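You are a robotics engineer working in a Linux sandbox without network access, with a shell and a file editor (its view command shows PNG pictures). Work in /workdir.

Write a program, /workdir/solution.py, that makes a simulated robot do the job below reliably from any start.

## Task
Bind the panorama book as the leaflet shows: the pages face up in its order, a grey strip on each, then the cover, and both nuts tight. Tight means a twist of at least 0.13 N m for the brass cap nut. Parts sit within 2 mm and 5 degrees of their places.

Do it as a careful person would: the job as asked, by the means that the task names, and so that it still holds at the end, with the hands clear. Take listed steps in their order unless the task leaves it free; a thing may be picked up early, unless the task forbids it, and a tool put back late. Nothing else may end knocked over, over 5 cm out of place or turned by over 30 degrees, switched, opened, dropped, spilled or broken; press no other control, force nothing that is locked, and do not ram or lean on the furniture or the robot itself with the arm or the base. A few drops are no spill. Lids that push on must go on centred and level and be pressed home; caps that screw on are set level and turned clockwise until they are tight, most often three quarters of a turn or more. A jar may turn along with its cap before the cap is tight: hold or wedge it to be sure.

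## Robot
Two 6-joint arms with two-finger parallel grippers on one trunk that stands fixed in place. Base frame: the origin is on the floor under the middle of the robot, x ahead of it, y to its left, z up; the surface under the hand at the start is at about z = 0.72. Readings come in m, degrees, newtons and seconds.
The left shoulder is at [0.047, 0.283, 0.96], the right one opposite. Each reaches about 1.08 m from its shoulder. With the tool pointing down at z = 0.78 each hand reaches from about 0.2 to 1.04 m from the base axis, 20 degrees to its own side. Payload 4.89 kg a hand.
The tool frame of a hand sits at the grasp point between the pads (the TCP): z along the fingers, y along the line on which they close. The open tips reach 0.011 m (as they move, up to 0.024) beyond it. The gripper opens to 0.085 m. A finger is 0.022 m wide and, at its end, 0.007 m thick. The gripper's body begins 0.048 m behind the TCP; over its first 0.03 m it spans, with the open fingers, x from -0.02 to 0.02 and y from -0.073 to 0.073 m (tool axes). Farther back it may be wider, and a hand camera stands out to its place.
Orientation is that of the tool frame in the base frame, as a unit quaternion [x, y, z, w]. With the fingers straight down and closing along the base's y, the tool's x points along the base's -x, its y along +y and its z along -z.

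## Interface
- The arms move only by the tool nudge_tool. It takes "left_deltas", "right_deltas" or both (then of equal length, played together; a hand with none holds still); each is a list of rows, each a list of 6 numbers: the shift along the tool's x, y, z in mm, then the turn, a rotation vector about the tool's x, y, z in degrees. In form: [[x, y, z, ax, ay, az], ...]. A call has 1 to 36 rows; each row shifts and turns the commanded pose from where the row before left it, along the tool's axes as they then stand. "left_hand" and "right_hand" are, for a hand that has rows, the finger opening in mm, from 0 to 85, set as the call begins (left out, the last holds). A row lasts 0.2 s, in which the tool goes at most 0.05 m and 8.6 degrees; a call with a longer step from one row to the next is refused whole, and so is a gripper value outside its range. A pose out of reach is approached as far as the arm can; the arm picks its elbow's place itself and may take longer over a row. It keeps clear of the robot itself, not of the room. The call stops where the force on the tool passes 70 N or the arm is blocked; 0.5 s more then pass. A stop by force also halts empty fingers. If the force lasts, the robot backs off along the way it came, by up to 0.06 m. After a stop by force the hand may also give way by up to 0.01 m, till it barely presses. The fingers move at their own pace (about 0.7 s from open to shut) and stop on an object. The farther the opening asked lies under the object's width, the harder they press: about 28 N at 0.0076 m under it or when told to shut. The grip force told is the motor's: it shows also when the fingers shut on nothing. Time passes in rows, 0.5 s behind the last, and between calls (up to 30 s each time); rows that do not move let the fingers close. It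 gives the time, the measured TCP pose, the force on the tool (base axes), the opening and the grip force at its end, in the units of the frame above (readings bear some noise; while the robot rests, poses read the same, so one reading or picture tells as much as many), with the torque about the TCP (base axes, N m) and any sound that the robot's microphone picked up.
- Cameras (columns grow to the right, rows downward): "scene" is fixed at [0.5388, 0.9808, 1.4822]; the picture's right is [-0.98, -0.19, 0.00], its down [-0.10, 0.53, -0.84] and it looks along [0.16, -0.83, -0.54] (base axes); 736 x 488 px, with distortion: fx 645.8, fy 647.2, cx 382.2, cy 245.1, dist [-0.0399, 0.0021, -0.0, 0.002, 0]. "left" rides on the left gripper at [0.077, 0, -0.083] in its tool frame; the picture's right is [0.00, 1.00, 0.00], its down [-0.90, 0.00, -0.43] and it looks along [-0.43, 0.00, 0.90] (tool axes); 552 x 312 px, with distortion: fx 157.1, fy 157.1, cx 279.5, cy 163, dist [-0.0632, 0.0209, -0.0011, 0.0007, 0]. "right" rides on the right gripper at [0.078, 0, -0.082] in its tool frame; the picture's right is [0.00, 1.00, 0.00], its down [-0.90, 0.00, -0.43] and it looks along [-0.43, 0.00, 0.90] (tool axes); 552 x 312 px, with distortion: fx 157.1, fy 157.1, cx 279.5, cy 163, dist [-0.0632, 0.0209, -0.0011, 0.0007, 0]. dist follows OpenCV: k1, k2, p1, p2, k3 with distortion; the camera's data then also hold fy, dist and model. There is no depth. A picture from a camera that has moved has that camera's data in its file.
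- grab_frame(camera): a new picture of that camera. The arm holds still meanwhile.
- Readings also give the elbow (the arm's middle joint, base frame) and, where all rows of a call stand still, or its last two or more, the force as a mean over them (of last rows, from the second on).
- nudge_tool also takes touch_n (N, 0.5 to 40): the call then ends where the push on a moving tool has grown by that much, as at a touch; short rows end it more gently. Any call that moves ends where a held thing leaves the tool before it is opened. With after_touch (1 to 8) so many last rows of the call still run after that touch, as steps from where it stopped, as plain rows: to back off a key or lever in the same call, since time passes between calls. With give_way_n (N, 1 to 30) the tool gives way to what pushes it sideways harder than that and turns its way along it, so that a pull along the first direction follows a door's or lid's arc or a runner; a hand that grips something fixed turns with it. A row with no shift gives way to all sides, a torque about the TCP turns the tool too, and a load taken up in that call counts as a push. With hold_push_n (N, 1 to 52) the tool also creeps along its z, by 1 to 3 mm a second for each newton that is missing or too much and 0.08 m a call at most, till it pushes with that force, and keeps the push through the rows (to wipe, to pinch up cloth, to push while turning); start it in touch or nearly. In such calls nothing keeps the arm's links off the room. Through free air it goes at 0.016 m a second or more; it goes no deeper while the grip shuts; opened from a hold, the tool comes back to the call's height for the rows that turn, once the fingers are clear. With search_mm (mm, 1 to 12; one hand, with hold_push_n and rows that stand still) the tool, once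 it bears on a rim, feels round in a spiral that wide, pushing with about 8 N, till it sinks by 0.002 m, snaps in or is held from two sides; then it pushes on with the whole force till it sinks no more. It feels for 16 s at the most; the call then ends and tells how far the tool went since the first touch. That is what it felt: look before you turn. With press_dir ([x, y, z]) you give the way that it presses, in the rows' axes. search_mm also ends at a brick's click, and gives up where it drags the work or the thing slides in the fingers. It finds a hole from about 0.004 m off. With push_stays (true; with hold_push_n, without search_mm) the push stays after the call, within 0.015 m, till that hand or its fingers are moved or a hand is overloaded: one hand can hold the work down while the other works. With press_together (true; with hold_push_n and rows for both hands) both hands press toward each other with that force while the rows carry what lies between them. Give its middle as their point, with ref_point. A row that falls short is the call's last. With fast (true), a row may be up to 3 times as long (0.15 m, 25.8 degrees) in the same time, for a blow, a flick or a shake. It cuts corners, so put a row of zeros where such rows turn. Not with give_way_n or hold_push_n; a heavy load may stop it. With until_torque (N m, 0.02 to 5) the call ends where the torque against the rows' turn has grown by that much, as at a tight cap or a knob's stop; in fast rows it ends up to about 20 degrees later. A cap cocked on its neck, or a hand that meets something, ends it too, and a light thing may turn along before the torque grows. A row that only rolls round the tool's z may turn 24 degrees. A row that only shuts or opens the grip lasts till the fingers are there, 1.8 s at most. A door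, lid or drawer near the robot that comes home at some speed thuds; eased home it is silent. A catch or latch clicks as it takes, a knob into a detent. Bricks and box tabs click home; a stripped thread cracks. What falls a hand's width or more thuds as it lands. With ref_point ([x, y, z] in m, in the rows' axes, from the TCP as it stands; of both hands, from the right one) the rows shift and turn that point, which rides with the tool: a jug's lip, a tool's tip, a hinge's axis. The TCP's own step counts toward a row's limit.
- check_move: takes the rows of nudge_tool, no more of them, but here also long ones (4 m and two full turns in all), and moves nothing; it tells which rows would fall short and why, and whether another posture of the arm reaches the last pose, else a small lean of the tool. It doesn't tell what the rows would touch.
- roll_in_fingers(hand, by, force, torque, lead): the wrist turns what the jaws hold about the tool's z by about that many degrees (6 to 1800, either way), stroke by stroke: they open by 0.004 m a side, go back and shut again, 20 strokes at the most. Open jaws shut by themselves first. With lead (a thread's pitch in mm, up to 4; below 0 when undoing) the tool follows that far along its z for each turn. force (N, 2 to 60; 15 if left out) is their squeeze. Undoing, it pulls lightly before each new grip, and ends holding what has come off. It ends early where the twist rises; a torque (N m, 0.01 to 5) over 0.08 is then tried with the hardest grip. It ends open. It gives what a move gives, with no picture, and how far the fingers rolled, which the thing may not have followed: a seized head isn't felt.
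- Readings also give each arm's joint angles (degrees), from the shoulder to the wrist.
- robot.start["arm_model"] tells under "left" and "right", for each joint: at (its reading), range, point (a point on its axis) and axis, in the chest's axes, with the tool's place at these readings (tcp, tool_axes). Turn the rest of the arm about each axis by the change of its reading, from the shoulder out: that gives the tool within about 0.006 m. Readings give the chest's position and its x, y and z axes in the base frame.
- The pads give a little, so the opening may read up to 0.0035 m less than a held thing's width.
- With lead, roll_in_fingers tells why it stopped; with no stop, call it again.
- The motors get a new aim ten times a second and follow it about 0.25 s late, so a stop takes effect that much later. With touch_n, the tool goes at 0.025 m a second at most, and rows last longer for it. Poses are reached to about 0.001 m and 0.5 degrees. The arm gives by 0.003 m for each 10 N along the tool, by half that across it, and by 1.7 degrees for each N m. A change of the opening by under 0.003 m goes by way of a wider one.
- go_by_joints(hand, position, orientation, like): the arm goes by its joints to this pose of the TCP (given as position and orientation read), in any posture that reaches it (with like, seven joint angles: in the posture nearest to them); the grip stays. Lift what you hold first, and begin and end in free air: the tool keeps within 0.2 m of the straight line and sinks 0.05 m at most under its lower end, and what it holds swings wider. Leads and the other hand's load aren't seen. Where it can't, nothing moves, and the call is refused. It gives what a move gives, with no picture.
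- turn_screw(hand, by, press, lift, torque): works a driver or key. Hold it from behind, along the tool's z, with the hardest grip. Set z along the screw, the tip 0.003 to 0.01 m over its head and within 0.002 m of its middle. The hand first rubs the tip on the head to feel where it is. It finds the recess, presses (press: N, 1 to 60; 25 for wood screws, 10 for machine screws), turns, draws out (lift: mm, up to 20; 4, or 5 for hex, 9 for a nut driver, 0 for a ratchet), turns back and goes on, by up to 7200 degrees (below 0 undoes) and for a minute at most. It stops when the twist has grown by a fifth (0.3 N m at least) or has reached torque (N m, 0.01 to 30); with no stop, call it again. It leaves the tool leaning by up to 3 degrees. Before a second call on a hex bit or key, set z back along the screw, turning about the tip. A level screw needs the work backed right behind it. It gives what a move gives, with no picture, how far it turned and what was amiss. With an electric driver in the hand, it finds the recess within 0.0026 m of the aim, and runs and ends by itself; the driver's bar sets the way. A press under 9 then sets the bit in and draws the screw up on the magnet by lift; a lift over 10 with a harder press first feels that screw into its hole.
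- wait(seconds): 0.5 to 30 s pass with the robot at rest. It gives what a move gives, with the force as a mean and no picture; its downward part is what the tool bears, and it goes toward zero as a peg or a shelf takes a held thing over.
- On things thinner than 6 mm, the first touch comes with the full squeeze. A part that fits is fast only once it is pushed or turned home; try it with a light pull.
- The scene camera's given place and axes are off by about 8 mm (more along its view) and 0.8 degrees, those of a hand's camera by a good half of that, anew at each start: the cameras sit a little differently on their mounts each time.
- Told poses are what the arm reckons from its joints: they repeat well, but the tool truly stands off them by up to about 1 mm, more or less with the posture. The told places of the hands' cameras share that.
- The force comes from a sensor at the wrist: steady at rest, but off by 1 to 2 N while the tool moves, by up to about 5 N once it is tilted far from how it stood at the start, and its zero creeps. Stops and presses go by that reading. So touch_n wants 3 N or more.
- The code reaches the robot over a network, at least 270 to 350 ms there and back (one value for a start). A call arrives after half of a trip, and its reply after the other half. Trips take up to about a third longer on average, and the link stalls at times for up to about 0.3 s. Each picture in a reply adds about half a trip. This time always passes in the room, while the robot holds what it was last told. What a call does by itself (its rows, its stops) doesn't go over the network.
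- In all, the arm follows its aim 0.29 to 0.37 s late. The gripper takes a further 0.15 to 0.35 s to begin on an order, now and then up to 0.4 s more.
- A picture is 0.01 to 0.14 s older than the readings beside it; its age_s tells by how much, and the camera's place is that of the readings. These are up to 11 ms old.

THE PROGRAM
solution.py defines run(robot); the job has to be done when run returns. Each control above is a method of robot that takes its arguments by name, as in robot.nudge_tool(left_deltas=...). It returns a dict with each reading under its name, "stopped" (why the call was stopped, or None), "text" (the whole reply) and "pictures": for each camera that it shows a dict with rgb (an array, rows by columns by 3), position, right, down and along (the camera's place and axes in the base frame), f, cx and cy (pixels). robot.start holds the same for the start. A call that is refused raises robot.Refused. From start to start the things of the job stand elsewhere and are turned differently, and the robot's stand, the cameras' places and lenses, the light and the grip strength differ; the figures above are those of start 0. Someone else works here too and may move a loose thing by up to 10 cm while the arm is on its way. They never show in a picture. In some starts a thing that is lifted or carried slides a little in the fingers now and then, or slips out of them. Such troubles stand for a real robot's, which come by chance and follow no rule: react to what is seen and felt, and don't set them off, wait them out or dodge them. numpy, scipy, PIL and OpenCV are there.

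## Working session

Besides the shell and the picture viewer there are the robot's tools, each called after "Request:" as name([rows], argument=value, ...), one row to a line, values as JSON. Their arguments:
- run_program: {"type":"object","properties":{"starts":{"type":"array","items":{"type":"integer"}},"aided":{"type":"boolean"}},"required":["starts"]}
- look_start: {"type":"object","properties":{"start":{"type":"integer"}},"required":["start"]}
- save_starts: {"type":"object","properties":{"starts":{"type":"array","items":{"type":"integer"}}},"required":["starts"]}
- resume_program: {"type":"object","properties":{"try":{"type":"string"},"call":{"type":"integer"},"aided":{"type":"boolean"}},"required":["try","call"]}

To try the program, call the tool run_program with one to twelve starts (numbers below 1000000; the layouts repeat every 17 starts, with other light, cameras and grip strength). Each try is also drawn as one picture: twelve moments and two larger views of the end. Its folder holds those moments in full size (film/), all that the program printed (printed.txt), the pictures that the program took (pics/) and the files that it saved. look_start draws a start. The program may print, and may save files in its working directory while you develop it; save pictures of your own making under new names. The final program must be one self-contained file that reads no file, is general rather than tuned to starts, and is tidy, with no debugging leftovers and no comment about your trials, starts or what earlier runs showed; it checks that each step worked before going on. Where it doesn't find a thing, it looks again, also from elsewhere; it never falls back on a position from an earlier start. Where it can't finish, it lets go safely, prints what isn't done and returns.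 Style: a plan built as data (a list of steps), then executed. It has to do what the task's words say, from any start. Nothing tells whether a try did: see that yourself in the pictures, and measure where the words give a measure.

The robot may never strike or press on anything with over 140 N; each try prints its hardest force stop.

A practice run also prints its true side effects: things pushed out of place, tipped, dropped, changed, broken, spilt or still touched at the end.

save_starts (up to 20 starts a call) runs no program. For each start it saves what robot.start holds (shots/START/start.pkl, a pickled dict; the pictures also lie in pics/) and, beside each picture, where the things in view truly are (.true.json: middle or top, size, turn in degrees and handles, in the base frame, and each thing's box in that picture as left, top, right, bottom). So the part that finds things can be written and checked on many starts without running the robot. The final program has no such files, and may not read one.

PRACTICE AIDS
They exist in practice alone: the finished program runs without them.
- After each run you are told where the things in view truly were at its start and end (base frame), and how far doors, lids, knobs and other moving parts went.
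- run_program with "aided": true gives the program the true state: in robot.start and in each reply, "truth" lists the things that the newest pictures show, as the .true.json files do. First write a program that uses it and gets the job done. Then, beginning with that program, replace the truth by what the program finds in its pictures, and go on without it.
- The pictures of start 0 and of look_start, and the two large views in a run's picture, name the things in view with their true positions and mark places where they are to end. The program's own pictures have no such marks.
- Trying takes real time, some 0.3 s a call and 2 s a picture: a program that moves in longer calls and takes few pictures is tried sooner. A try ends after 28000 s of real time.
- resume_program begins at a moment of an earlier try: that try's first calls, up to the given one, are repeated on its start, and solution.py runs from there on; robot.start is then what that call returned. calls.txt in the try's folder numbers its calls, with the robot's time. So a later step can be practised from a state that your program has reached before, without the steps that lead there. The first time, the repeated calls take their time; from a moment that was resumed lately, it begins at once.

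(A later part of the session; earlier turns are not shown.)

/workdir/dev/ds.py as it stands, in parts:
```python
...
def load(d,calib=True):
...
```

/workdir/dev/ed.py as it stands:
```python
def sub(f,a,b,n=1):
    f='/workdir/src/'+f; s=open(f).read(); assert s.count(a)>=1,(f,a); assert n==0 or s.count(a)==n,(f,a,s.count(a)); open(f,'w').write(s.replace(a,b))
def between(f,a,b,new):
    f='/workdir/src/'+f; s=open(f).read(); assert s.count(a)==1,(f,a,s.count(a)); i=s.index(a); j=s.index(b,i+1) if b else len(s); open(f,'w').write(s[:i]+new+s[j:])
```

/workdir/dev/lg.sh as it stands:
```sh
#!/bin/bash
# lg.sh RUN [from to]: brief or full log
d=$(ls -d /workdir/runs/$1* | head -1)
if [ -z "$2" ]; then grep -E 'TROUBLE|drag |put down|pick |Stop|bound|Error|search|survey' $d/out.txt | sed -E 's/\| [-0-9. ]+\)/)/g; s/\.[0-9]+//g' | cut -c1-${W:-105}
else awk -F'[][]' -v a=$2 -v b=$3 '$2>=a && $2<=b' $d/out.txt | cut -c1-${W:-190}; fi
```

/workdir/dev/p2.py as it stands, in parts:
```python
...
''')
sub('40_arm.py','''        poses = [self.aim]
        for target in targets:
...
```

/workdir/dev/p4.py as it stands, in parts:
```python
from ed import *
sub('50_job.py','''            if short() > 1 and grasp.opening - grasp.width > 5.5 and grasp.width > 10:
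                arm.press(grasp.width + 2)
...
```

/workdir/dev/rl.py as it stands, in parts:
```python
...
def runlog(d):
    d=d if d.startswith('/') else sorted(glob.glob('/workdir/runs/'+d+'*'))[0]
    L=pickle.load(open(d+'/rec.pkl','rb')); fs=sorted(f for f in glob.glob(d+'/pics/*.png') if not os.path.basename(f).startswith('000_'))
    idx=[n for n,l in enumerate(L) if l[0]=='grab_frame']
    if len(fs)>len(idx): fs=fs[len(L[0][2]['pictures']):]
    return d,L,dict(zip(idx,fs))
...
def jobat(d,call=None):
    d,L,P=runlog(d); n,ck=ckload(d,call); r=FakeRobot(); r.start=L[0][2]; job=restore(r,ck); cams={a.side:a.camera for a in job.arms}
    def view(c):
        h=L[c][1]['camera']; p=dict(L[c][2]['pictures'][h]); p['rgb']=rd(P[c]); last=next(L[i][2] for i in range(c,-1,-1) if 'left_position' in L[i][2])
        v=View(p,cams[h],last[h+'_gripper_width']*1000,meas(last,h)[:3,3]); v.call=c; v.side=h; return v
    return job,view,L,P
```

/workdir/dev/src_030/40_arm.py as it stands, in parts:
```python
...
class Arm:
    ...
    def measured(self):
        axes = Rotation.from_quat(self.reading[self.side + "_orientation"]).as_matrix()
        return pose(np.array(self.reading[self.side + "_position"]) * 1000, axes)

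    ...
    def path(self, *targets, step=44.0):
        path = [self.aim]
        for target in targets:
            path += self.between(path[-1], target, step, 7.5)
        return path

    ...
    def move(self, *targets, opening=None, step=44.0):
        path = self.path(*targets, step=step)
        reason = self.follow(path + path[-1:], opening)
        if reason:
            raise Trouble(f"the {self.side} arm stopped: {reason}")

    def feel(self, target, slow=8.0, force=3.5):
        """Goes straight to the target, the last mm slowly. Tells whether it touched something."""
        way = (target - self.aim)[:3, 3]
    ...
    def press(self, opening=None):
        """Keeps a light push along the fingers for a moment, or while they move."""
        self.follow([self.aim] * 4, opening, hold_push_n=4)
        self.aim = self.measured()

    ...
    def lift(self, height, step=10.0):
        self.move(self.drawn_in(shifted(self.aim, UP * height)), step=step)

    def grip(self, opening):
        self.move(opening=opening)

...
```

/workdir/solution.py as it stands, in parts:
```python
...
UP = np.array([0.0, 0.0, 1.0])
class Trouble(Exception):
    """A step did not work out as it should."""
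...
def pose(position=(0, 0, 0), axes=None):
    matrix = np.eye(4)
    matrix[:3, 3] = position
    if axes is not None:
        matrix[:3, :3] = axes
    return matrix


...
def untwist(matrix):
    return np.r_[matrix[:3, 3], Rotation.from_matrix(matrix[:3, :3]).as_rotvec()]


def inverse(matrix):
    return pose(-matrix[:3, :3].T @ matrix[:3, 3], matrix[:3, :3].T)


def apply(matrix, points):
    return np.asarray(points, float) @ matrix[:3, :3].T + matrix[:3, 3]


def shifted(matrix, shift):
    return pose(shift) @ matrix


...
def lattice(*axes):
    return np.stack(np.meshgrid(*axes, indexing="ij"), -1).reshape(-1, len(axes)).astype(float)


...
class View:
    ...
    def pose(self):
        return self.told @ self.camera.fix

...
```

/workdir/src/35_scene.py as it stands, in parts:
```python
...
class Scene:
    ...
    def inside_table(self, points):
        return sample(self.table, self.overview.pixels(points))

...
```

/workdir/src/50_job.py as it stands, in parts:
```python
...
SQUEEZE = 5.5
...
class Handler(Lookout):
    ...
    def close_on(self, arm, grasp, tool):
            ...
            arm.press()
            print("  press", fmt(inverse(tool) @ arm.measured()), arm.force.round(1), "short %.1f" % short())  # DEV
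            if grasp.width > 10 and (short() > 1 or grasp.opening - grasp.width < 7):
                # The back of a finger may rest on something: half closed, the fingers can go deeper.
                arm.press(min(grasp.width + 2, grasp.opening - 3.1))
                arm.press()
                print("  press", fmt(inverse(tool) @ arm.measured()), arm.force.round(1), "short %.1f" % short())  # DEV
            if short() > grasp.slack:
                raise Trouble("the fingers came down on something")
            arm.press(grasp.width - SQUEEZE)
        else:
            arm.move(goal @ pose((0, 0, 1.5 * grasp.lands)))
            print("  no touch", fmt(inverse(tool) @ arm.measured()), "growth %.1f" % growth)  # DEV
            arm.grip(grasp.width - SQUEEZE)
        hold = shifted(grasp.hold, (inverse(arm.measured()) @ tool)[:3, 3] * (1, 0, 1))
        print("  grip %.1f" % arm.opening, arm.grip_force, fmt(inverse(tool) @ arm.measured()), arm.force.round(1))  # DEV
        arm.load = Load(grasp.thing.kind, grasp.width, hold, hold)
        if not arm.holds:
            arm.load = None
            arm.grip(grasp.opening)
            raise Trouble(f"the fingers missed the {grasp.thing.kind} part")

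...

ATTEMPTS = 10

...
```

```bash
cd /workdir; for s in 47 49 58 52; do echo == $s; grep -n "TROUBLE" runs/030_start$s/out.txt | cut -c1-200; done; ls runs/030_start58; grep -n -i "force" runs/030_start58/calls.txt | head
```

```text
== 47
14:[64] TROUBLE the right arm stopped: stopped in row 17 (right hand): the held thing left the tool; the commanded pose is now the measured one
164:[292] TROUBLE the blue part has moved
241:[393] TROUBLE the strip part does not lie on the posts
348:[568] TROUBLE the right arm stopped: fell short
359:[583] TROUBLE the left arm stopped: stopped in row 23 (left hand): the held thing left the tool; the commanded pose is now the measured one
381:[619] TROUBLE the right arm stopped: stopped in row 8 (right hand): the held thing left the tool; the commanded pose is now the measured one
398:[643] TROUBLE the nut did not meet the post
416:[668] TROUBLE the nut has slid in the fingers
== 49
117:[206] TROUBLE the strip part has moved
321:[571] TROUBLE the left arm stopped: fell short
== 58
82:[148] TROUBLE the fingers missed the strip part
== 52
44:[107] TROUBLE the fingers missed the strip part
76:[151] TROUBLE the right arm stopped: stopped in row 6 (right hand): the held thing left the tool; the commanded pose is now the measured one
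calls.txt
ck.pkl
film
film.png
out.txt
pics
printed.txt
rec.pkl
solution.py
```

```bash
cd /workdir; cat dev/rl.py; cat dev/rec.py
```

```text
from ds import *
def runlog(d):
    d=d if d.startswith('/') else sorted(glob.glob('/workdir/runs/'+d+'*'))[0]
    L=pickle.load(open(d+'/rec.pkl','rb')); fs=sorted(f for f in glob.glob(d+'/pics/*.png') if not os.path.basename(f).startswith('000_'))
    idx=[n for n,l in enumerate(L) if l[0]=='grab_frame']
    if len(fs)>len(idx): fs=fs[len(L[0][2]['pictures']):]
    return d,L,dict(zip(idx,fs))
def show(d,calls,crop=(130,430,20,312),k=2,n=3,name='a'):
    d,L,P=runlog(d); I=[]
    for c in calls:
        c=max(i for i in P if i<=c); im=cv2.resize(rd(P[c])[crop[2]:crop[3],crop[0]:crop[1]],None,fx=k,fy=k,interpolation=cv2.INTER_CUBIC)
        im=(255*(im/255.)**0.75).astype(np.uint8); cv2.putText(im,str(c),(4,18),0,0.6,(0,255,255),2); I.append(im)
    save(name,grid(I,n))
def calls(d,a,b):
    d,L,P=runlog(d)
    for n in range(a,min(b+1,len(L))):
        name,k,r,_=L[n]
        if name=='grab_frame': print(n,'look',k['camera']); continue
        h=k.get('hand') or ('left' if 'left_deltas' in k else 'right'); D=np.array(k.get(h+'_deltas',[[0]*6]))
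        print(n,name[:5],h[0],len(D),D.sum(0).round(1),{a:b for a,b in k.items() if 'deltas' not in a},'t%.1f'%r['t'],(np.array(r[h+'_position'])*1000).round(1),'w%.1f g%.0f'%(r[h+'_gripper_width']*1000,r[h+'_grip_force']),r[h+'_wrist_force'],(r['stopped'] or '')[:60])
if __name__=='__main__':
    if sys.argv[1]=='show': show(sys.argv[2],list(map(int,sys.argv[3:])))
    if sys.argv[1]=='full': show(sys.argv[2],list(map(int,sys.argv[3:])),(0,552,0,312),1.4,2)
    if sys.argv[1]=='truth':
        d,L,P=runlog(sys.argv[2])
        for c in map(int,sys.argv[3:]):
            c=max(i for i in P if i<=c); print(c,[(k[:5],*(x.round().astype(int).tolist()),round(t['yaw']),round(t['tilt'])) for k,x,t in truth_of(L[c][2].get('truth') or []) if k not in RESTS+('leaflet',)])
    if sys.argv[1]=='calls': calls(sys.argv[2],int(sys.argv[3]),int(sys.argv[4]))
def ckload(d,call=None):
    C=pickle.load(open(d+'/ck.pkl','rb')); n=max([k for k in C if call is None or k<=call] or [min(C)]); return n,pickle.loads(C[n])
_ns={}; exec(open('/workdir/dev/rec.py').read().split('_CK={}')[1].split('_run=run')[0],globals())
class FakeRobot: pass
def jobat(d,call=None):
    d,L,P=runlog(d); n,ck=ckload(d,call); r=FakeRobot(); r.start=L[0][2]; job=restore(r,ck); cams={a.side:a.camera for a in job.arms}
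    def view(c):
        h=L[c][1]['camera']; p=dict(L[c][2]['pictures'][h]); p['rgb']=rd(P[c]); last=next(L[i][2] for i in range(c,-1,-1) if 'left_position' in L[i][2])
        v=View(p,cams[h],last[h+'_gripper_width']*1000,meas(last,h)[:3,3]); v.call=c; v.side=h; return v
    return job,view,L,P

# ---- DEV ----
import pickle as _pk, time as _tm, sys as _sys, traceback as _tb
np.set_printoptions(precision=2,suppress=True,linewidth=200,legacy='1.25')
class Rec:
    def __init__(s,r):
        s._r=r; s.start=r.start; s.Refused=r.Refused; s.log=[('start',{},s._strip(r.start),'')]; s.tag=''; s.truth={}; s._note(r.start)
    def _note(s,r):
        for t in r.get('truth') or []: s.truth[(t['name'],tuple(t['centre']))]=t
    def _strip(s,r):
        r=dict(r); r['pictures']={c:{k:v for k,v in p.items() if k!='rgb'} for c,p in (r.get('pictures') or {}).items()}; return r
    def __getattr__(s,n):
        f=getattr(s._r,n)
        def g(**k):
            r=f(**k); s._note(r); s.log.append((n,k,s._strip(r),s.tag)); return r
        return g
_CK={}
def checkpoint(job,step):
    sc=job.scene; n=len(job.robot.log)-1; print('== step',*step.values())
    if sc is None: return
    T=lambda L:[(t.kind,t.pose,t.score,(),t.under) for t in L]
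    _CK[n]=_pk.dumps(dict(step=step,index=next((i for i,p in enumerate(PLAN) if p is step),None),
        arms={a.side:({k:(vars(v) if k=='load' and v else v) for k,v in vars(a).items() if k not in('robot','camera','reading')},{k:v for k,v in vars(a.camera).items() if k!='rays'}) for a in job.arms},
        nuts={k:sc.stack.index(v) for k,v in job.nuts.items()}, job={k:v for k,v in vars(job).items() if k not in('robot','arms','scene','nuts')}, stack=T(sc.stack),
        things=T(sc.things),fixed={k:(t.kind,t.pose,t.score) for k,t in sc.fixed.items()},origin=sc.overview.origin,table=np.minimum(sc.table,255).astype(np.uint8)))
def restore(robot,ck):
    job=Binder.__new__(Binder); job.robot=robot; job.failures=[]; job.surveys=1; vars(job).update({k:v for k,v in ck['job'].items() if k!='level'}); job.arms=[]
    for side,(av,cv) in ck['arms'].items():
        a=Arm.__new__(Arm); a.load=None; vars(a).update(av); a.robot=robot; a.reading=robot.start
        if a.load: a.load=Load(**a.load)
        a.camera=Camera(dict(position=(0,0,0),right=(1,0,0),down=(0,1,0),along=(0,0,1),f=cv['focal'][0],fy=cv['focal'][1],cx=cv['centre'][0],cy=cv['centre'][1],dist=cv['dist'],rgb=np.zeros(cv['shape'])),np.eye(4)); vars(a.camera).update(cv); job.arms.append(a)
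    sc=job.scene=Scene.__new__(Scene); sc.stack=[Thing(*t) for t in ck['stack']]; sc.things=[Thing(*t) for t in ck['things']]; sc.fixed={k:Thing(*t) for k,t in ck['fixed'].items()}
    job.nuts={k:sc.stack[v] for k,v in ck.get('nuts',{}).items()}
    sc.overview=Chart.__new__(Chart); sc.overview.origin=ck['origin']; sc.table=ck['table'].astype(np.float32)
    return job
_run=run
def run(robot):
    rec=Rec(robot); out=_sys.stdout; f=open('out.txt','w'); t0=_tm.time(); c0=_tm.process_time()
    class W:
        def write(s,t): f.write(t if t=='\n' or t==' ' or not s.nl else '[%d] '%(len(rec.log)-1)+t); s.nl=t.endswith('\n')
        def flush(s): pass
        nl=True
    _sys.stdout=W()
    try: _run(rec)
    except SystemExit: pass
    except Exception: f.write(_tb.format_exc())
    finally:
        _sys.stdout=out; f.close(); _pk.dump(rec.log,open('rec.pkl','wb')); _pk.dump(_CK,open('ck.pkl','wb'))
        print(open('out.txt').read()[-150:],'real %.0f cpu %.0f'%(_tm.time()-t0,_tm.process_time()-c0))
```

```bash
cd /workdir/dev; python3 - <<'E'
from rl import *
d,L,P=runlog('030_start58')
for n,(name,k,r,_) in enumerate(L):
    s=r.get('stopped') or ''
    if s and 'touch' not in s and 'torque' not in s: print(n,s[:150])
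E
echo; python3 rl.py calls 030_start47 563 570; ./lg.sh 030_start47 555 585; echo; python3 rl.py calls 030_start49 566 574;  ./lg.sh 030_start49 555 585
```

```text
60 stopped in row 15 (left hand): the force on the tool changed by as much as was asked; the commanded pose now lies on the row's line, as far along as t
87 stopped in row 13 (left hand): the force on the tool changed by as much as was asked; the commanded pose now lies on the row's line, as far along as t
89 stopped in row 2 (left hand): the force on the tool passed its limit at 70 N (the readings are from after the stop); the commanded pose is now the mea
145 stopped in row 14 (left hand): the force on the tool changed by as much as was asked; the commanded pose now lies on the row's line, as far along as t
162 stopped in row 16 (right hand): the force on the tool changed by as much as was asked; the commanded pose now lies on the row's line, as far along as 
237 stopped in row 14 (left hand): the force on the tool changed by as much as was asked; the commanded pose now lies on the row's line, as far along as t
348 stopped in row 13 (right hand): the force on the tool changed by as much as was asked; the commanded pose now lies on the row's line, as far along as 
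407 stopped in row 15 (left hand): the force on the tool changed by as much as was asked; the commanded pose now lies on the row's line, as far along as t
435 stopped in row 16 (right hand): the force on the tool changed by as much as was asked; the commanded pose now lies on the row's line, as far along as 
487 stopped in row 10 (left hand): the force on the tool changed by as much as was asked; the commanded pose now lies on the row's line, as far along as t
561 stopped in row 10 (right hand): the force on the tool changed by as much as was asked; the commanded pose now lies on the row's line, as far along as 

563 nudge r 2 [-0.4  0.1 -1.2 -0.1  0.1 -0.1] {} t1253.7 [859.2  -5.2 801.9] w27.3 g0 [0.4, 0.4, 0.8] 
564 nudge r 1 [0. 0. 0. 0. 0. 0.] {'right_hand': 12.5} t1256.2 [859.2  -4.8 801.9] w17.8 g21 [0.6, 0.5, 0.8] 
565 nudge r 14 [  0.   0.   0.   0.   0. 320.] {'hold_push_n': 3, 'until_torque': 0.08} t1258.9 [859.5  -4.7 801.1] w17.5 g22 [0.8, 0.9, 0.7] stopped in row 9 (right hand): the torque grew by the amount
566 nudge r 1 [0. 0. 0. 0. 0. 0.] {'right_hand': 27.0} t1260.5 [859.5  -4.6 801.1] w26.9 g0 [0.4, 0.0, 0.2] 
567 nudge r 4 [ -0.1  -0.1 -25.    0.    0.    0. ] {} t1262.2 [859.4  -4.7 826.2] w26.9 g0 [0.1, 0.2, -0.1] 
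568 nudge r 19 [ 434.7 -537.7 -194.2   -0.2    0.3   14.7] {} t1267.4 [ 530.1 -616.8 1021.2] w26.9 g0 [0.6, 0.2, 0.8] 
569 nudge r 3 [29.2 18.3  1.1 -0.3  0.   3. ] {} t1269.4 [ 499.9 -600.  1020.1] w26.9 g0 [0.8, 0.1, 0.6] 
570 nudge l 26 [-327.6  219.4  272.9   -6.2   -2.6  170. ] {'left_hand': 85.0} t1275.6 [922.5 175.8 789.4] w84.7 g0 [0.5, -0.6, 0.2] 
[555]   stroke [ 0.1 -0.1  3.8] [0.  0.5 0.6] -0.01
[560]   stroke [ 0.4 -0.1  4.3] [ 0.7 -0.2  0.3] -0.02
[567] == step screw 1
[567]   moves [('nut', 125, 'l', 'g', 6.8)]
[568] TROUBLE the right arm stopped: fell short
[568]   moves [('nut', 125, 'l', 'g', 6.8)]
[573] inspect l nut [997. 125. 726.] -> [([996.5, 125.0, 725.8], 0, 0.98)]
[573]   moves [('nut', 124, 'l', 'g', 5.8)]
[573] pick nut left (996.5 125.0 720.0 | 0.0 0.0 0.0) 0.98 cost 0.7 w 18/28 True (5.5 -0.0 26.6 | 0.0 16.0 -0.0)
[576]   last look (1.1 -1.1 0.0 | 0.0 0.0 0.0) 1.00 0.98
[578]   touch (0.4 -0.7 0.7 | 0.0 -0.0 -0.4) growth 0.6
[579]   press (0.4 -0.7 0.8 | 0.1 0.1 -0.4) [-1.  -1.   4.8] short -0.3
[580]   grip 17.8 27.2 (0.9 -1.3 0.3 | 0.0 -0.2 -0.4) [0.4 0.5 5.4]
[582]     held (-0.3 -0.0 0.0 | 0.0 0.0 0.0) (2.1 0.1 0.0 | 0.0 0.0 0.0) met 4 5 0.72
[582] put down nut (735.7 165.8 728.0 | 0.0 0.0 -0.3) roll -0 cost 4.7 (-0.0 0.0 -0.0 | 0.0 -0.0 -0.0)
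[583] TROUBLE the left arm stopped: stopped in row 23 (left hand): the held thing left the tool; the commanded pose is now the measured one

566 nudge l 2 [-0.  -0.1 -2.  -0.1  0.1 -0.1] {} t1636.7 [858.5  -4.6 800.9] w26.9 g0 [1.0, 1.4, -0.2] 
567 nudge l 1 [0. 0. 0. 0. 0. 0.] {'left_hand': 12.5} t1638.3 [858.5  -4.6 800.8] w17.7 g26 [0.6, 1.6, -0.6] 
568 nudge l 14 [  0.   0.   0.   0.   0. 320.] {'hold_push_n': 3, 'until_torque': 0.08} t1640.9 [858.9  -4.5 800.4] w17.7 g25 [1.6, 2.8, 1.3] stopped in row 8 (left hand): the torque grew by the amount 
569 nudge l 1 [0. 0. 0. 0. 0. 0.] {'left_hand': 27.0} t1642.5 [859.1  -4.7 800.2] w26.9 g0 [1.0, 1.6, 0.2] 
570 nudge l 4 [ -0.1  -0.2 -25.    0.    0.    0. ] {} t1644.2 [859.3  -4.8 825.1] w26.9 g0 [0.7, 2.1, -0.4] 
571 nudge l 19 [ 403.   572.3 -197.9   -0.5    0.2   -8.3] {} t1650.3 [ 489.8  593.1 1020.5] w26.9 g0 [1.2, 0.6, 0.1] 
572 nudge r 23 [121.8 378.4 208.2   0.    0.  150. ] {'right_hand': 85.0} t1657.1 [ 930.1 -279.1  810.1] w84.7 g0 [-0.4, -0.8, 0.7] 
573 look right
574 nudge r 6 [   0.3 -109.8   -0.3   -0.     0.     0. ] {'right_hand': 85.0} t1659.8 [ 875.2 -183.8  811.5] w85.3 g0 [-0.7, -0.9, 0.8] 
[558]   stroke [ 0.4 -0.2  3.6] [1.3 1.3 2.2] 0.03
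[563]   stroke [ 0.2 -0.1  4.3] [0.7 1.6 2.2] 0.03
[570] == step screw 1
[570]   moves [('nut', -205, 'r', 'g', -0.0), ('nut', -205, 'r', 'g', 14.0), ('nut', -55, 'r', 'd', 14.0), ('nut', -219, 'r', 'd', 14.0)]
[571] TROUBLE the left arm stopped: fell short
[571]   moves [('nut', -205, 'r', 'g', -0.0), ('nut', -205, 'r', 'g', 14.0), ('nut', -55, 'r', 'd', 14.0), ('nut', -219, 'r', 'd', 14.0)]
[575] inspect r nut [ 950. -205.  734.] -> [([953.5, -220.8, 725.8], 0, 0.97)]
[575]   moves [('nut', -220, 'r', 'g', -1.0), ('nut', -55, 'r', 'd', 14.0)]
[575] pick nut right (953.5 -220.8 720.0 | 0.0 0.0 0.0) 0.97 cost 0.0 w 18/28 False (-0.0 0.0 27.2 | 0.0 -0.0 0.0)
[577]   last look (-1.0 -0.9 0.0 | 0.0 0.0 0.0) 1.00 0.98
[580]   no touch (1.5 -0.3 0.8 | -0.1 0.3 -0.1) growth 0.6
[581]   grip 17.7 26.1 (1.6 -0.3 0.8 | -0.0 0.3 -0.1) [-0.3 -0.7  0.4]
[583]     held (-1.5 -0.0 0.0 | 0.0 0.0 0.0) (-1.5 -0.1 0.0 | 0.0 0.0 0.0) met 6 6 0.91
[585]     held (-0.1 -0.1 0.0 | 0.0 0.0 0.0) (-0.1 -0.1 0.0 | 0.0 0.0 0.0) met 10 10 0.94
[585]     home [[-1.6, 0.5, 6.0]]
```

```bash
cd /workdir/dev; python3 rl.py calls 030_start58 82 94; ./lg.sh 030_start58 70 100; python3 - <<'E'
from rl import *
d,L,P=runlog('030_start58')
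print(L[89][2]['text'][:900])
E
python3 rl.py show 030_start58 80 85 93
```

```text
82 nudge l 6 [ -0.2 109.9   0.1   0.   -0.    0.1] {'left_hand': 85.0} t184.1 [536.7 264.2 800.2] w85.3 g0 [0.3, -0.5, 0.7] 
83 look left
84 nudge l 5 [ 51.6 -54.5  30.5   0.   -0.    0.1] {'left_hand': 26.0} t189.5 [589.9 211.  769.5] w25.5 g0 [-0.9, -0.2, 0.1] 
85 look left
86 nudge l 2 [ 0.2 -0.1  7.   0.  -0.   0.3] {} t191.4 [590.3 211.  762.2] w25.5 g0 [-0.2, 0.0, 0.7] 
87 nudge l 14 [ 0.   0.  22.5  0.   0.   0. ] {'touch_n': 3.5} t194.8 [590.  210.8 743.8] w25.5 g0 [0.0, -0.1, 1.0] stopped in row 13 (left hand): the force on the tool changed
88 nudge l 3 [0. 0. 0. 0. 0. 0.] {'hold_push_n': 4} t196.3 [590.1 210.8 743.7] w25.5 g0 [-0.8, 0.0, 2.7] 
89 nudge l 3 [0. 0. 0. 0. 0. 0.] {'hold_push_n': 4, 'left_hand': 10.5} t197.8 [589.6 210.8 744.2] w16.0 g17 [-2.0, -0.7, 1.3] stopped in row 2 (left hand): the force on the tool passed i
90 nudge l 6 [ -0.   -0.1 -25.    0.    0.    0. ] {} t199.9 [590.  210.8 768.7] w16.0 g19 [-1.4, -0.7, 0.3] 
91 look left
92 nudge l 16 [ 208.2 -273.3  -43.     0.1    0.    -1.7] {} t204.7 [859.5  -1.7 813.7] w16.0 g18 [-0.5, 0.1, 0.1] 
93 look left
94 nudge l 2 [-1.2 -0.3  6.9 -0.1  0.2 -0.1] {} t206.6 [860.1  -0.4 807.2] w16.0 g18 [0.1, 0.1, 0.6] 
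[70]     held (0.6 -0.1 0.1 | 0.7 0.2 0.1) (0.6 -0.1 0.0 | 0.8 0.2 0.1) met 51 51 0.94
[70]     home [[0.4, -0.4, 0.3], [0.3, -0.4, -0.0]]
[72]     held (0.5 -0.2 0.1 | 0.7 0.4 0.1) (0.5 -0.2 0.1 | 0.9 0.4 0.0) met 58 57 0.95
[72]   down False [[0.3, -0.3, -8.0], [0.2, -0.3, -8.6]] [ 0.1 -0.6  0.1]
[73]   seated False 41.3 (0.2 0.2 -40.8 | 0.2 0.3 -0.1) [-1.   0.1  1.3]
[79]   seat [0.4 0.3 0.7] 0.89
[79] == step thread strip
[79]   moves [('str', 210, 'l', 'g', -0.7), ('str', 96, 'l', 'g', -0.4), ('str', 25, 'l', 'g', -0.3), ('str', 25, 'r', 'g', -0.3)]
[83] inspect l strip [590. 211. 722.] -> [([589.9, 210.6, 721.8], 0, 0.92)]
[83]   moves [('str', 210, 'l', 'g', -1.7), ('str', 96, 'l', 'g', -0.4), ('str', 25, 'l', 'g', -0.3), ('str', 25, 'r', 'g', -0.3)]
[83] pick strip left (589.9 210.6 720.0 | 0.0 0.0 88.7) 0.92 cost 0.0 w 16/26 True (-0.0 0.0 24.3 | -0.0 -0.0 0.0)
[85]   last look (-0.3 -0.0 0.0 | 0.0 0.0 -0.3) 0.98 0.86
[87]   touch (-0.5 -0.1 0.5 | 0.0 0.0 0.2) growth 0.5
[88]   press (-0.5 -0.2 0.6 | 0.2 -0.0 0.2) [-0.8  0.   2.7] short -0.1
[89]   grip 16.0 17.0 (-0.5 0.3 0.1 | 0.2 -0.0 0.0) [-2.  -0.7  1.3]
[91]     held (1.3 -0.1 -0.8 | 0.3 -0.0 -0.1) (1.4 -0.1 -1.5 | 0.0 -0.6 -0.1) met 30 30 0.79
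[93]     held (0.6 -0.0 -0.5 | 0.1 -0.5 0.1) (1.7 -0.1 -3.1 | -2.4 -2.5 -0.2) met 26 31 0.83
[93]     home [[-0.4, -1.5, 6.7], [-0.3, -1.5, 7.1]]
[95]     held (1.0 0.1 -0.4 | 0.0 -0.1 0.0) (1.2 0.3 -1.3 | 2.1 -0.8 0.1) met 30 32 0.83
[95]     home [[0.5, 0.2, 0.3], [-0.1, 0.2, 0.1]]
[97]     held (0.9 -0.1 -0.4 | -0.0 -0.0 0.1) (1.4 0.0 -2.2 | -1.0 -1.4 0.0) met 31 32 0.85
[97]     home [[0.4, 0.3, 0.5], [0.5, 0.3, 0.2]]
[99]     held (1.0 0.1 -0.5 | 0.1 -0.2 0.0) (1.4 0.2 -2.2 | 0.8 -1.4 -0.0) met 30 32 0.80
[99]     home [[-0.6, 0.0, -0.3], [-0.4, 0.0, -0.4]]
t: 197.8
left_position: [0.5896, 0.2108, 0.7442]
left_orientation: [-0.697, 0.717, -0.001, 0.001]
left_wrist_force: [-2.0, -0.7, 1.3]
left_mean force: [-3.65, 0.59, 14.58]
left_ft_torque: [0.11, 0.01, 0.02]
left_gripper_width: 0.016
left_grip_force: 17.0
left_joint angles: [8.0, 33.8, 0.0, 112.7, 146.7, 90.0, 96.3]
left_elbow: [0.2931, 0.38, 1.313]
right_position: [0.4996, -0.6003, 1.0189]
right_orientation: [-0.001, 1.0, 0.002, -0.001]
right_wrist_force: [0.1, -0.7, -0.2]
right_mean force: [0.06, -0.56, -0.24]
right_ft_torque: [0.1, 0.01, 0.01]
right_gripper_width: 0.0853
right_grip_force: 0.2
right_joint angles: [-38.7, -2.1, 0.0, 110.4, 108.2, 89.9, -38.9]
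right_elbow: [0.052, -0.4049, 1.3849]
left joints allow a turn about the tool's z of: [270.0, -70.0]
chest position: [-0.0002, 0.0, 0.96]
chest axes: [[1.0, 0.0, 0.0001], [0.0, 1.0, 0.0], [-0.0001, 0.0, 1.0]]
stops so far: 1, the ha
```

View /workdir/v/a.png

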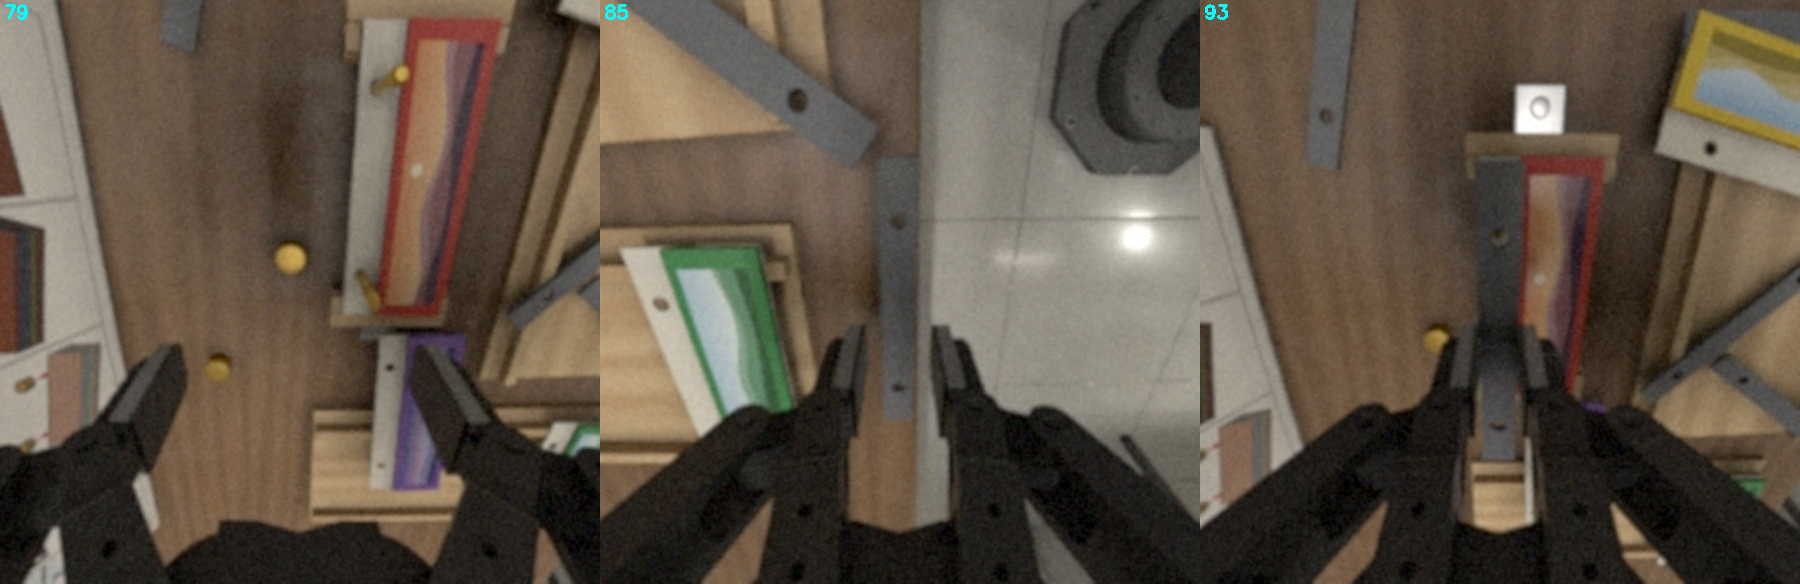

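```bash
cd /workdir/dev; python3 - <<'E'
from rl import *
d,L,P=runlog('030_start58')
print(L[89][2]['text'][880:1500])
job,view,L,P=jobat('030_start58',89)
print([(x,job.scene.inside_table(np.array([[[x,210.,720]]]))[0,0]) for x in range(570,600,3)])
E
grep -l "passed its limit" ../runs/*/calls.txt | head; python3 - <<'E'
import glob,pickle
for d in sorted(glob.glob('/workdir/runs/02[5-9]*')+glob.glob('/workdir/runs/03*')):
    try: L=pickle.load(open(d+'/rec.pkl','rb'))
    except Exception as e: continue
    for n,(name,k,r,_) in enumerate(L):
        s=r.get('stopped') or ''
        if 'limit' in s or 'blocked' in s: print(d[-14:],n,{a:b for a,b in k.items() if 'deltas' not in a},s[:90],r['text'].split('stops so far')[-1][:60].replace('\n',' '))
E
```

```text
ps so far: 1, the hardest at 70 N
stopped in row 2 (left hand): the force on the tool passed its limit at 70 N (the readings are from after the stop); the commanded pose is now the measured one
[(570, np.float32(0.0)), (573, np.float32(0.0)), (576, np.float32(0.0)), (579, np.float32(0.0)), (582, np.float32(1.3125)), (585, np.float32(4.3125)), (588, np.float32(7.3125)), (591, np.float32(10.3125)), (594, np.float32(13.3125)), (597, np.float32(16.3125))]
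ns/030_start58 89 {'hold_push_n': 4, 'left_hand': 10.5} stopped in row 2 (left hand): the force on the tool passed its limit at 70 N (the readings : 1, the hardest at 70 N stopped in row 2 (left hand): the f
```

```bash
cd /workdir/dev; ./lg.sh 030_start58 136 166 | grep -v held; ./lg.sh 030_start52 95 125| grep -v held; ./lg.sh 030_start47 365 420 | grep -v held
```

```text
[137]   seat [0.9 0.7 1. ] 0.89
[137]    wedged? red 0.54 0.52 0.17 [800.  -2. 743.]
[137]    wedged? yellow 0.56 0.63 0.23 [802.  -5. 748.]
[137] == step thread strip
[137]   moves [('str', -5, 'l', 'g', 3.8)]
[141]    wedged? red 0.46 0.57 0.27 [802.  -2. 743.]
[141]    wedged? yellow 0.56 0.64 0.22 [802.  -5. 748.]
[141] inspect l strip [802.  -5. 748.] -> [([801.8, -5.3, 748.4], 0, 0.64)]
[141]   moves [('str', -5, 'l', 'g', 2.3)]
[141] pick strip left (801.8 -5.3 746.7 | 0.0 0.0 104.9) 0.64 cost 3.3 w 16/22 True (50.0 -0.0 24.8 | 0.0 -0.0 180.0)
[143]   last look (-1.3 -0.4 0.0 | 0.0 0.0 0.2) 1.00 0.60
[145]   touch (0.5 0.6 1.7 | -0.0 0.2 -0.0) growth 0.3
[146]   press (0.5 0.6 1.9 | -0.1 0.2 -0.0) [-0.8 -0.5  4.3] short -1.6
[147]   grip 10.9 0.9 (0.4 0.2 4.3 | -0.3 0.1 -0.0) [1.6 0.2 2.3]
[148] TROUBLE the fingers missed the strip part
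[149]   moves [('str', -5, 'l', 'g', 6.2)]
[153]    wedged? red 0.45 0.52 0.28 [802.  -3. 743.]
[153]    wedged? yellow 0.52 0.65 0.22 [803.  -6. 748.]
[153] inspect l strip [802.  -5. 748.] -> [([802.5, -6.1, 748.4], 0, 0.65)]
[153]   moves [('str', -6, 'l', 'g', 5.5)]
[153] pick strip left (802.5 -6.1 746.7 | 0.0 0.0 104.7) 0.65 cost 4.5 w 16/22 False (63.1 -0.0 23.6 | -0.0 8.0 -0.0)
[155]   last look (-0.4 0.0 0.0 | 0.0 0.0 0.1) 1.00 0.62
[158]   no touch (-0.4 -0.5 0.4 | -0.2 0.1 0.2) growth 0.3
[159]   grip 16.0 20.9 (-0.3 -0.6 0.0 | -0.1 0.3 0.1) [-0.1  0.3  1.8]
[160]   brace (835.9 -57.2 777.5 | -110.4 110.4 29.6) (45.0 -4.0 15.6 | -173.9 0.0 46.6) [26.]
[163]   draw [-0.94  0.35  0.  ] [24. 35.] [0.3 0.3 0.7] 0.01
[164]     2 [11.6  7.7] 0.63 0.3 [-4.5  0.2 -0.2] 16.3 [-10.1, 0.4, 35.1] None
[165]     3 [18.1 -1.1] -0.32 5.4 [-6.3  0.6  0.3] 16.3 [-8.6, 1.4, 34.1] None
[166]     4 [24.   3.7] 0.29 2.8 [-6.8  2.   1.4] 16.0 [-9.6, 2.0, 34.6] None
[96]   seat [0.9 0.8 0.3] 0.88
[96] == step thread strip
[96]   moves [('str', 108, 'l', 'g', -0.7), ('str', 108, 'r', 'g', -0.5), ('str', -259, 'r', 'g', -0.3), ('str', 93, 'l', 'g', -0.0)]
[100] inspect l strip [766. 109. 738.] -> [([766.5, 109.0, 738.2], 11, 0.83)]
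[100]   moves [('str', 109, 'l', 'g', -0.8), ('str', -259, 'r', 'g', -0.3), ('str', 93, 'l', 'g', -0.0), ('str', 103, 'l', 'g', -0.0)]
[100] pick strip left (766.2 109.0 736.5 | 15.9 0.5 171.6) 0.83 cost 0.6 w 16/26 True (23.3 -0.0 25.4 | 12.6 0.0 179.6)
[102]   last look (0.8 0.2 0.0 | -0.0 -0.0 -0.1) 1.00 0.82
[104]   touch (-0.7 -0.1 0.7 | 0.1 -0.2 -0.2) growth 0.5
[105]   press (-0.8 -0.2 0.9 | 0.1 -0.2 -0.1) [-0.4  0.1  4.3] short -0.4
[106]   grip 13.9 0.1 (-0.6 -0.4 0.1 | -0.0 0.1 -0.1) [ 0.4 -0.5  2. ]
[107] TROUBLE the fingers missed the strip part
[108]   moves [('str', -259, 'r', 'g', -0.3), ('str', 103, 'l', 'g', -0.0), ('str', 40, 'l', 'g', 0.3), ('str', 40, 'r', 'g', 0.4)]
[113] inspect r strip [ 826. -260.  737.] -> [([825.5, -259.7, 737.0], 0, 0.86)]
[113]   moves [('str', -259, 'r', 'g', -1.3), ('str', 103, 'l', 'g', -0.0), ('str', 40, 'l', 'g', 0.3), ('str', 40, 'r', 'g', 0.4)]
[113] pick strip right (825.6 -259.7 735.3 | -0.2 -0.1 109.1) 0.86 cost 0.0 w 16/26 True (-0.0 -0.0 24.6 | -0.0 -0.0 -0.0)
[115]   last look (0.3 -0.4 0.0 | 0.0 -0.0 -0.0) 1.00 0.86
[118]   no touch (0.9 0.6 1.8 | -0.1 -0.2 0.1) growth 0.5
[119]   grip 16.0 21.6 (0.9 0.6 1.8 | -0.1 -0.2 0.1) [ 0.1 -0.1  0.6]
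[123]     home [[1.2, -0.1, 5.8], [1.1, -0.1, 6.3]]
[125]     home [[0.8, -0.8, -0.2], [0.7, -0.8, 0.2]]
[366]   down True [[0.2, -0.8, -5.1], [-0.0, -0.8, -5.1]] [0.8 0.2 1.7]
[369]     home [[-0.0, -2.0, 6.3], [0.0, -2.0, 5.7]]
[371]     home [[-0.1, 3.3, 0.1], [-0.2, 3.3, 1.0]]
[373]     home [[-0.7, -1.0, -0.1], [0.4, -1.0, -1.4]]
[375]     home [[-0.7, -1.3, -0.4], [-0.5, -1.3, -0.7]]
[377]     home [[0.9, 0.8, -0.6], [0.1, 0.8, 0.2]]
[379]     home [[-0.4, -0.5, 0.6], [-0.1, -0.5, -0.1]]
[381]   down True [[0.1, -0.8, -6.0], [-0.1, -0.8, -5.8]] [0.1 0.5 2. ]
[382]   seated True 18.7 (0.1 0.3 -6.9 | 0.3 -0.1 -0.2) [0.4 0.3 0.6]
[393]   seat [ 0.7  1.7 16.2] 0.54
[393]   seat [ 0.7 90.4 16.2] 0.54
[393] TROUBLE the strip part does not lie on the posts
[394]   seat [ 0.2 37.9 28.4] 0.87
[394]   seat [  0.2 125.1  28.4] 0.87
[394]   moves [('str', -85, 'r', 'g', -0.7), ('str', -85, 'l', 'g', 0.7)]
[394] pick strip right (859.3 -86.1 777.1 | -11.4 -10.9 -89.7) 0.87 cost 0.4 w 16/26 False (18.1 0.0 23.6 | 0.0 8.0 -0.0)
[397]   last look (0.1 0.1 0.0 | 0.0 -0.0 -0.1) 1.00 0.87
[400]   no touch (1.3 0.2 -1.4 | 0.1 -0.3 -0.3) growth 0.5
[401]   grip 16.1 23.4 (1.3 0.1 -1.3 | 0.1 -0.3 -0.3) [0.5 0.4 1.6]
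[405]     home [[-0.0, 0.3, 7.3], [-0.3, 0.3, 7.5]]
[407]     home [[0.1, 0.3, 0.1], [0.8, 0.3, -0.4]]
[409]     home [[0.5, -0.0, -0.6], [0.5, -0.0, -0.4]]
[411]   down False [[0.4, 0.3, -7.7], [0.4, 0.3, -8.1]] [ 0.4 -0.6  1.6]
[412]   seated False 18.6 (-0.7 0.2 -18.0 | 0.5 0.2 -0.1) [ 0.2 -0.2  1.6]
[418]   seat [1.8 0.4 1.2] 0.81
[418] == step thread purple
[418]   moves [('pur', 214, 'l', 'g', -0.3), ('pur', 214, 'r', 'g', 0.3)]
```

```bash
cd /workdir/dev; ls -d ../runs/030* | sed 's/.*start//' | awk '{printf "%d(L%d) ",$1,$1%17}'; echo; python3 - <<'E'
from ed import *
sub('40_arm.py','''        if reason:
            raise Trouble(f"the {self.side} arm stopped: {reason}")
''','''        if reason:
            raise Trouble(f"the {self.side} arm stopped: {reason}")
        if np.degrees(np.linalg.norm(untwist(inverse(self.aim) @ self.measured())[3:])) > 1.2:
            self.aim = self.measured()
''')
sub('50_job.py','''                raise Trouble("the fingers came down on something")
            arm.press(grasp.width - SQUEEZE)
''','''                raise Trouble("the fingers came down on something")
            if self.scene.inside_table(apply(tool, [lattice([0], (-grasp.opening / 2, grasp.opening / 2), [24])])).min() < 2:
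                # A finger that hangs beyond the table must not catch on its edge.
                arm.move(shifted(arm.aim, UP), opening=None)
                arm.grip(grasp.width - SQUEEZE)
            else:
                arm.press(grasp.width - SQUEEZE)
''')
sub('50_job.py','arm.move(shifted(arm.aim, UP), opening=None)','arm.lift(1.2)')
E
python3 - <<'E'
import glob,pickle,numpy as np,sys
sys.path.insert(0,'.')
from rl import *
# how far the measured orientation differs after plain moves
import collections
E
python3 mk.py; sed -i 's/^ATTEMPTS = 10/ATTEMPTS = 6/' ../solution.py; rm -rf src_036; cp -r ../src src_036
```

```text
36(L2) 39(L5) 46(L12) 47(L13) 49(L15) 51(L0) 52(L1) 54(L3) 55(L4) 57(L6) 58(L7) 60(L9) 
```

```bash
cd /workdir/dev; python3 - <<'E'
from ed import *
sub('40_arm.py','''> 1.2:
            self.aim = self.measured()
''','''> 1.2:
            self.aim = pose(self.aim[:3, 3], self.measured()[:3, :3])
''')
E
python3 mk.py; sed -i 's/^ATTEMPTS = 10/ATTEMPTS = 6/' ../solution.py; rm -rf src_036; cp -r ../src src_036
```

```text
(no output)
```

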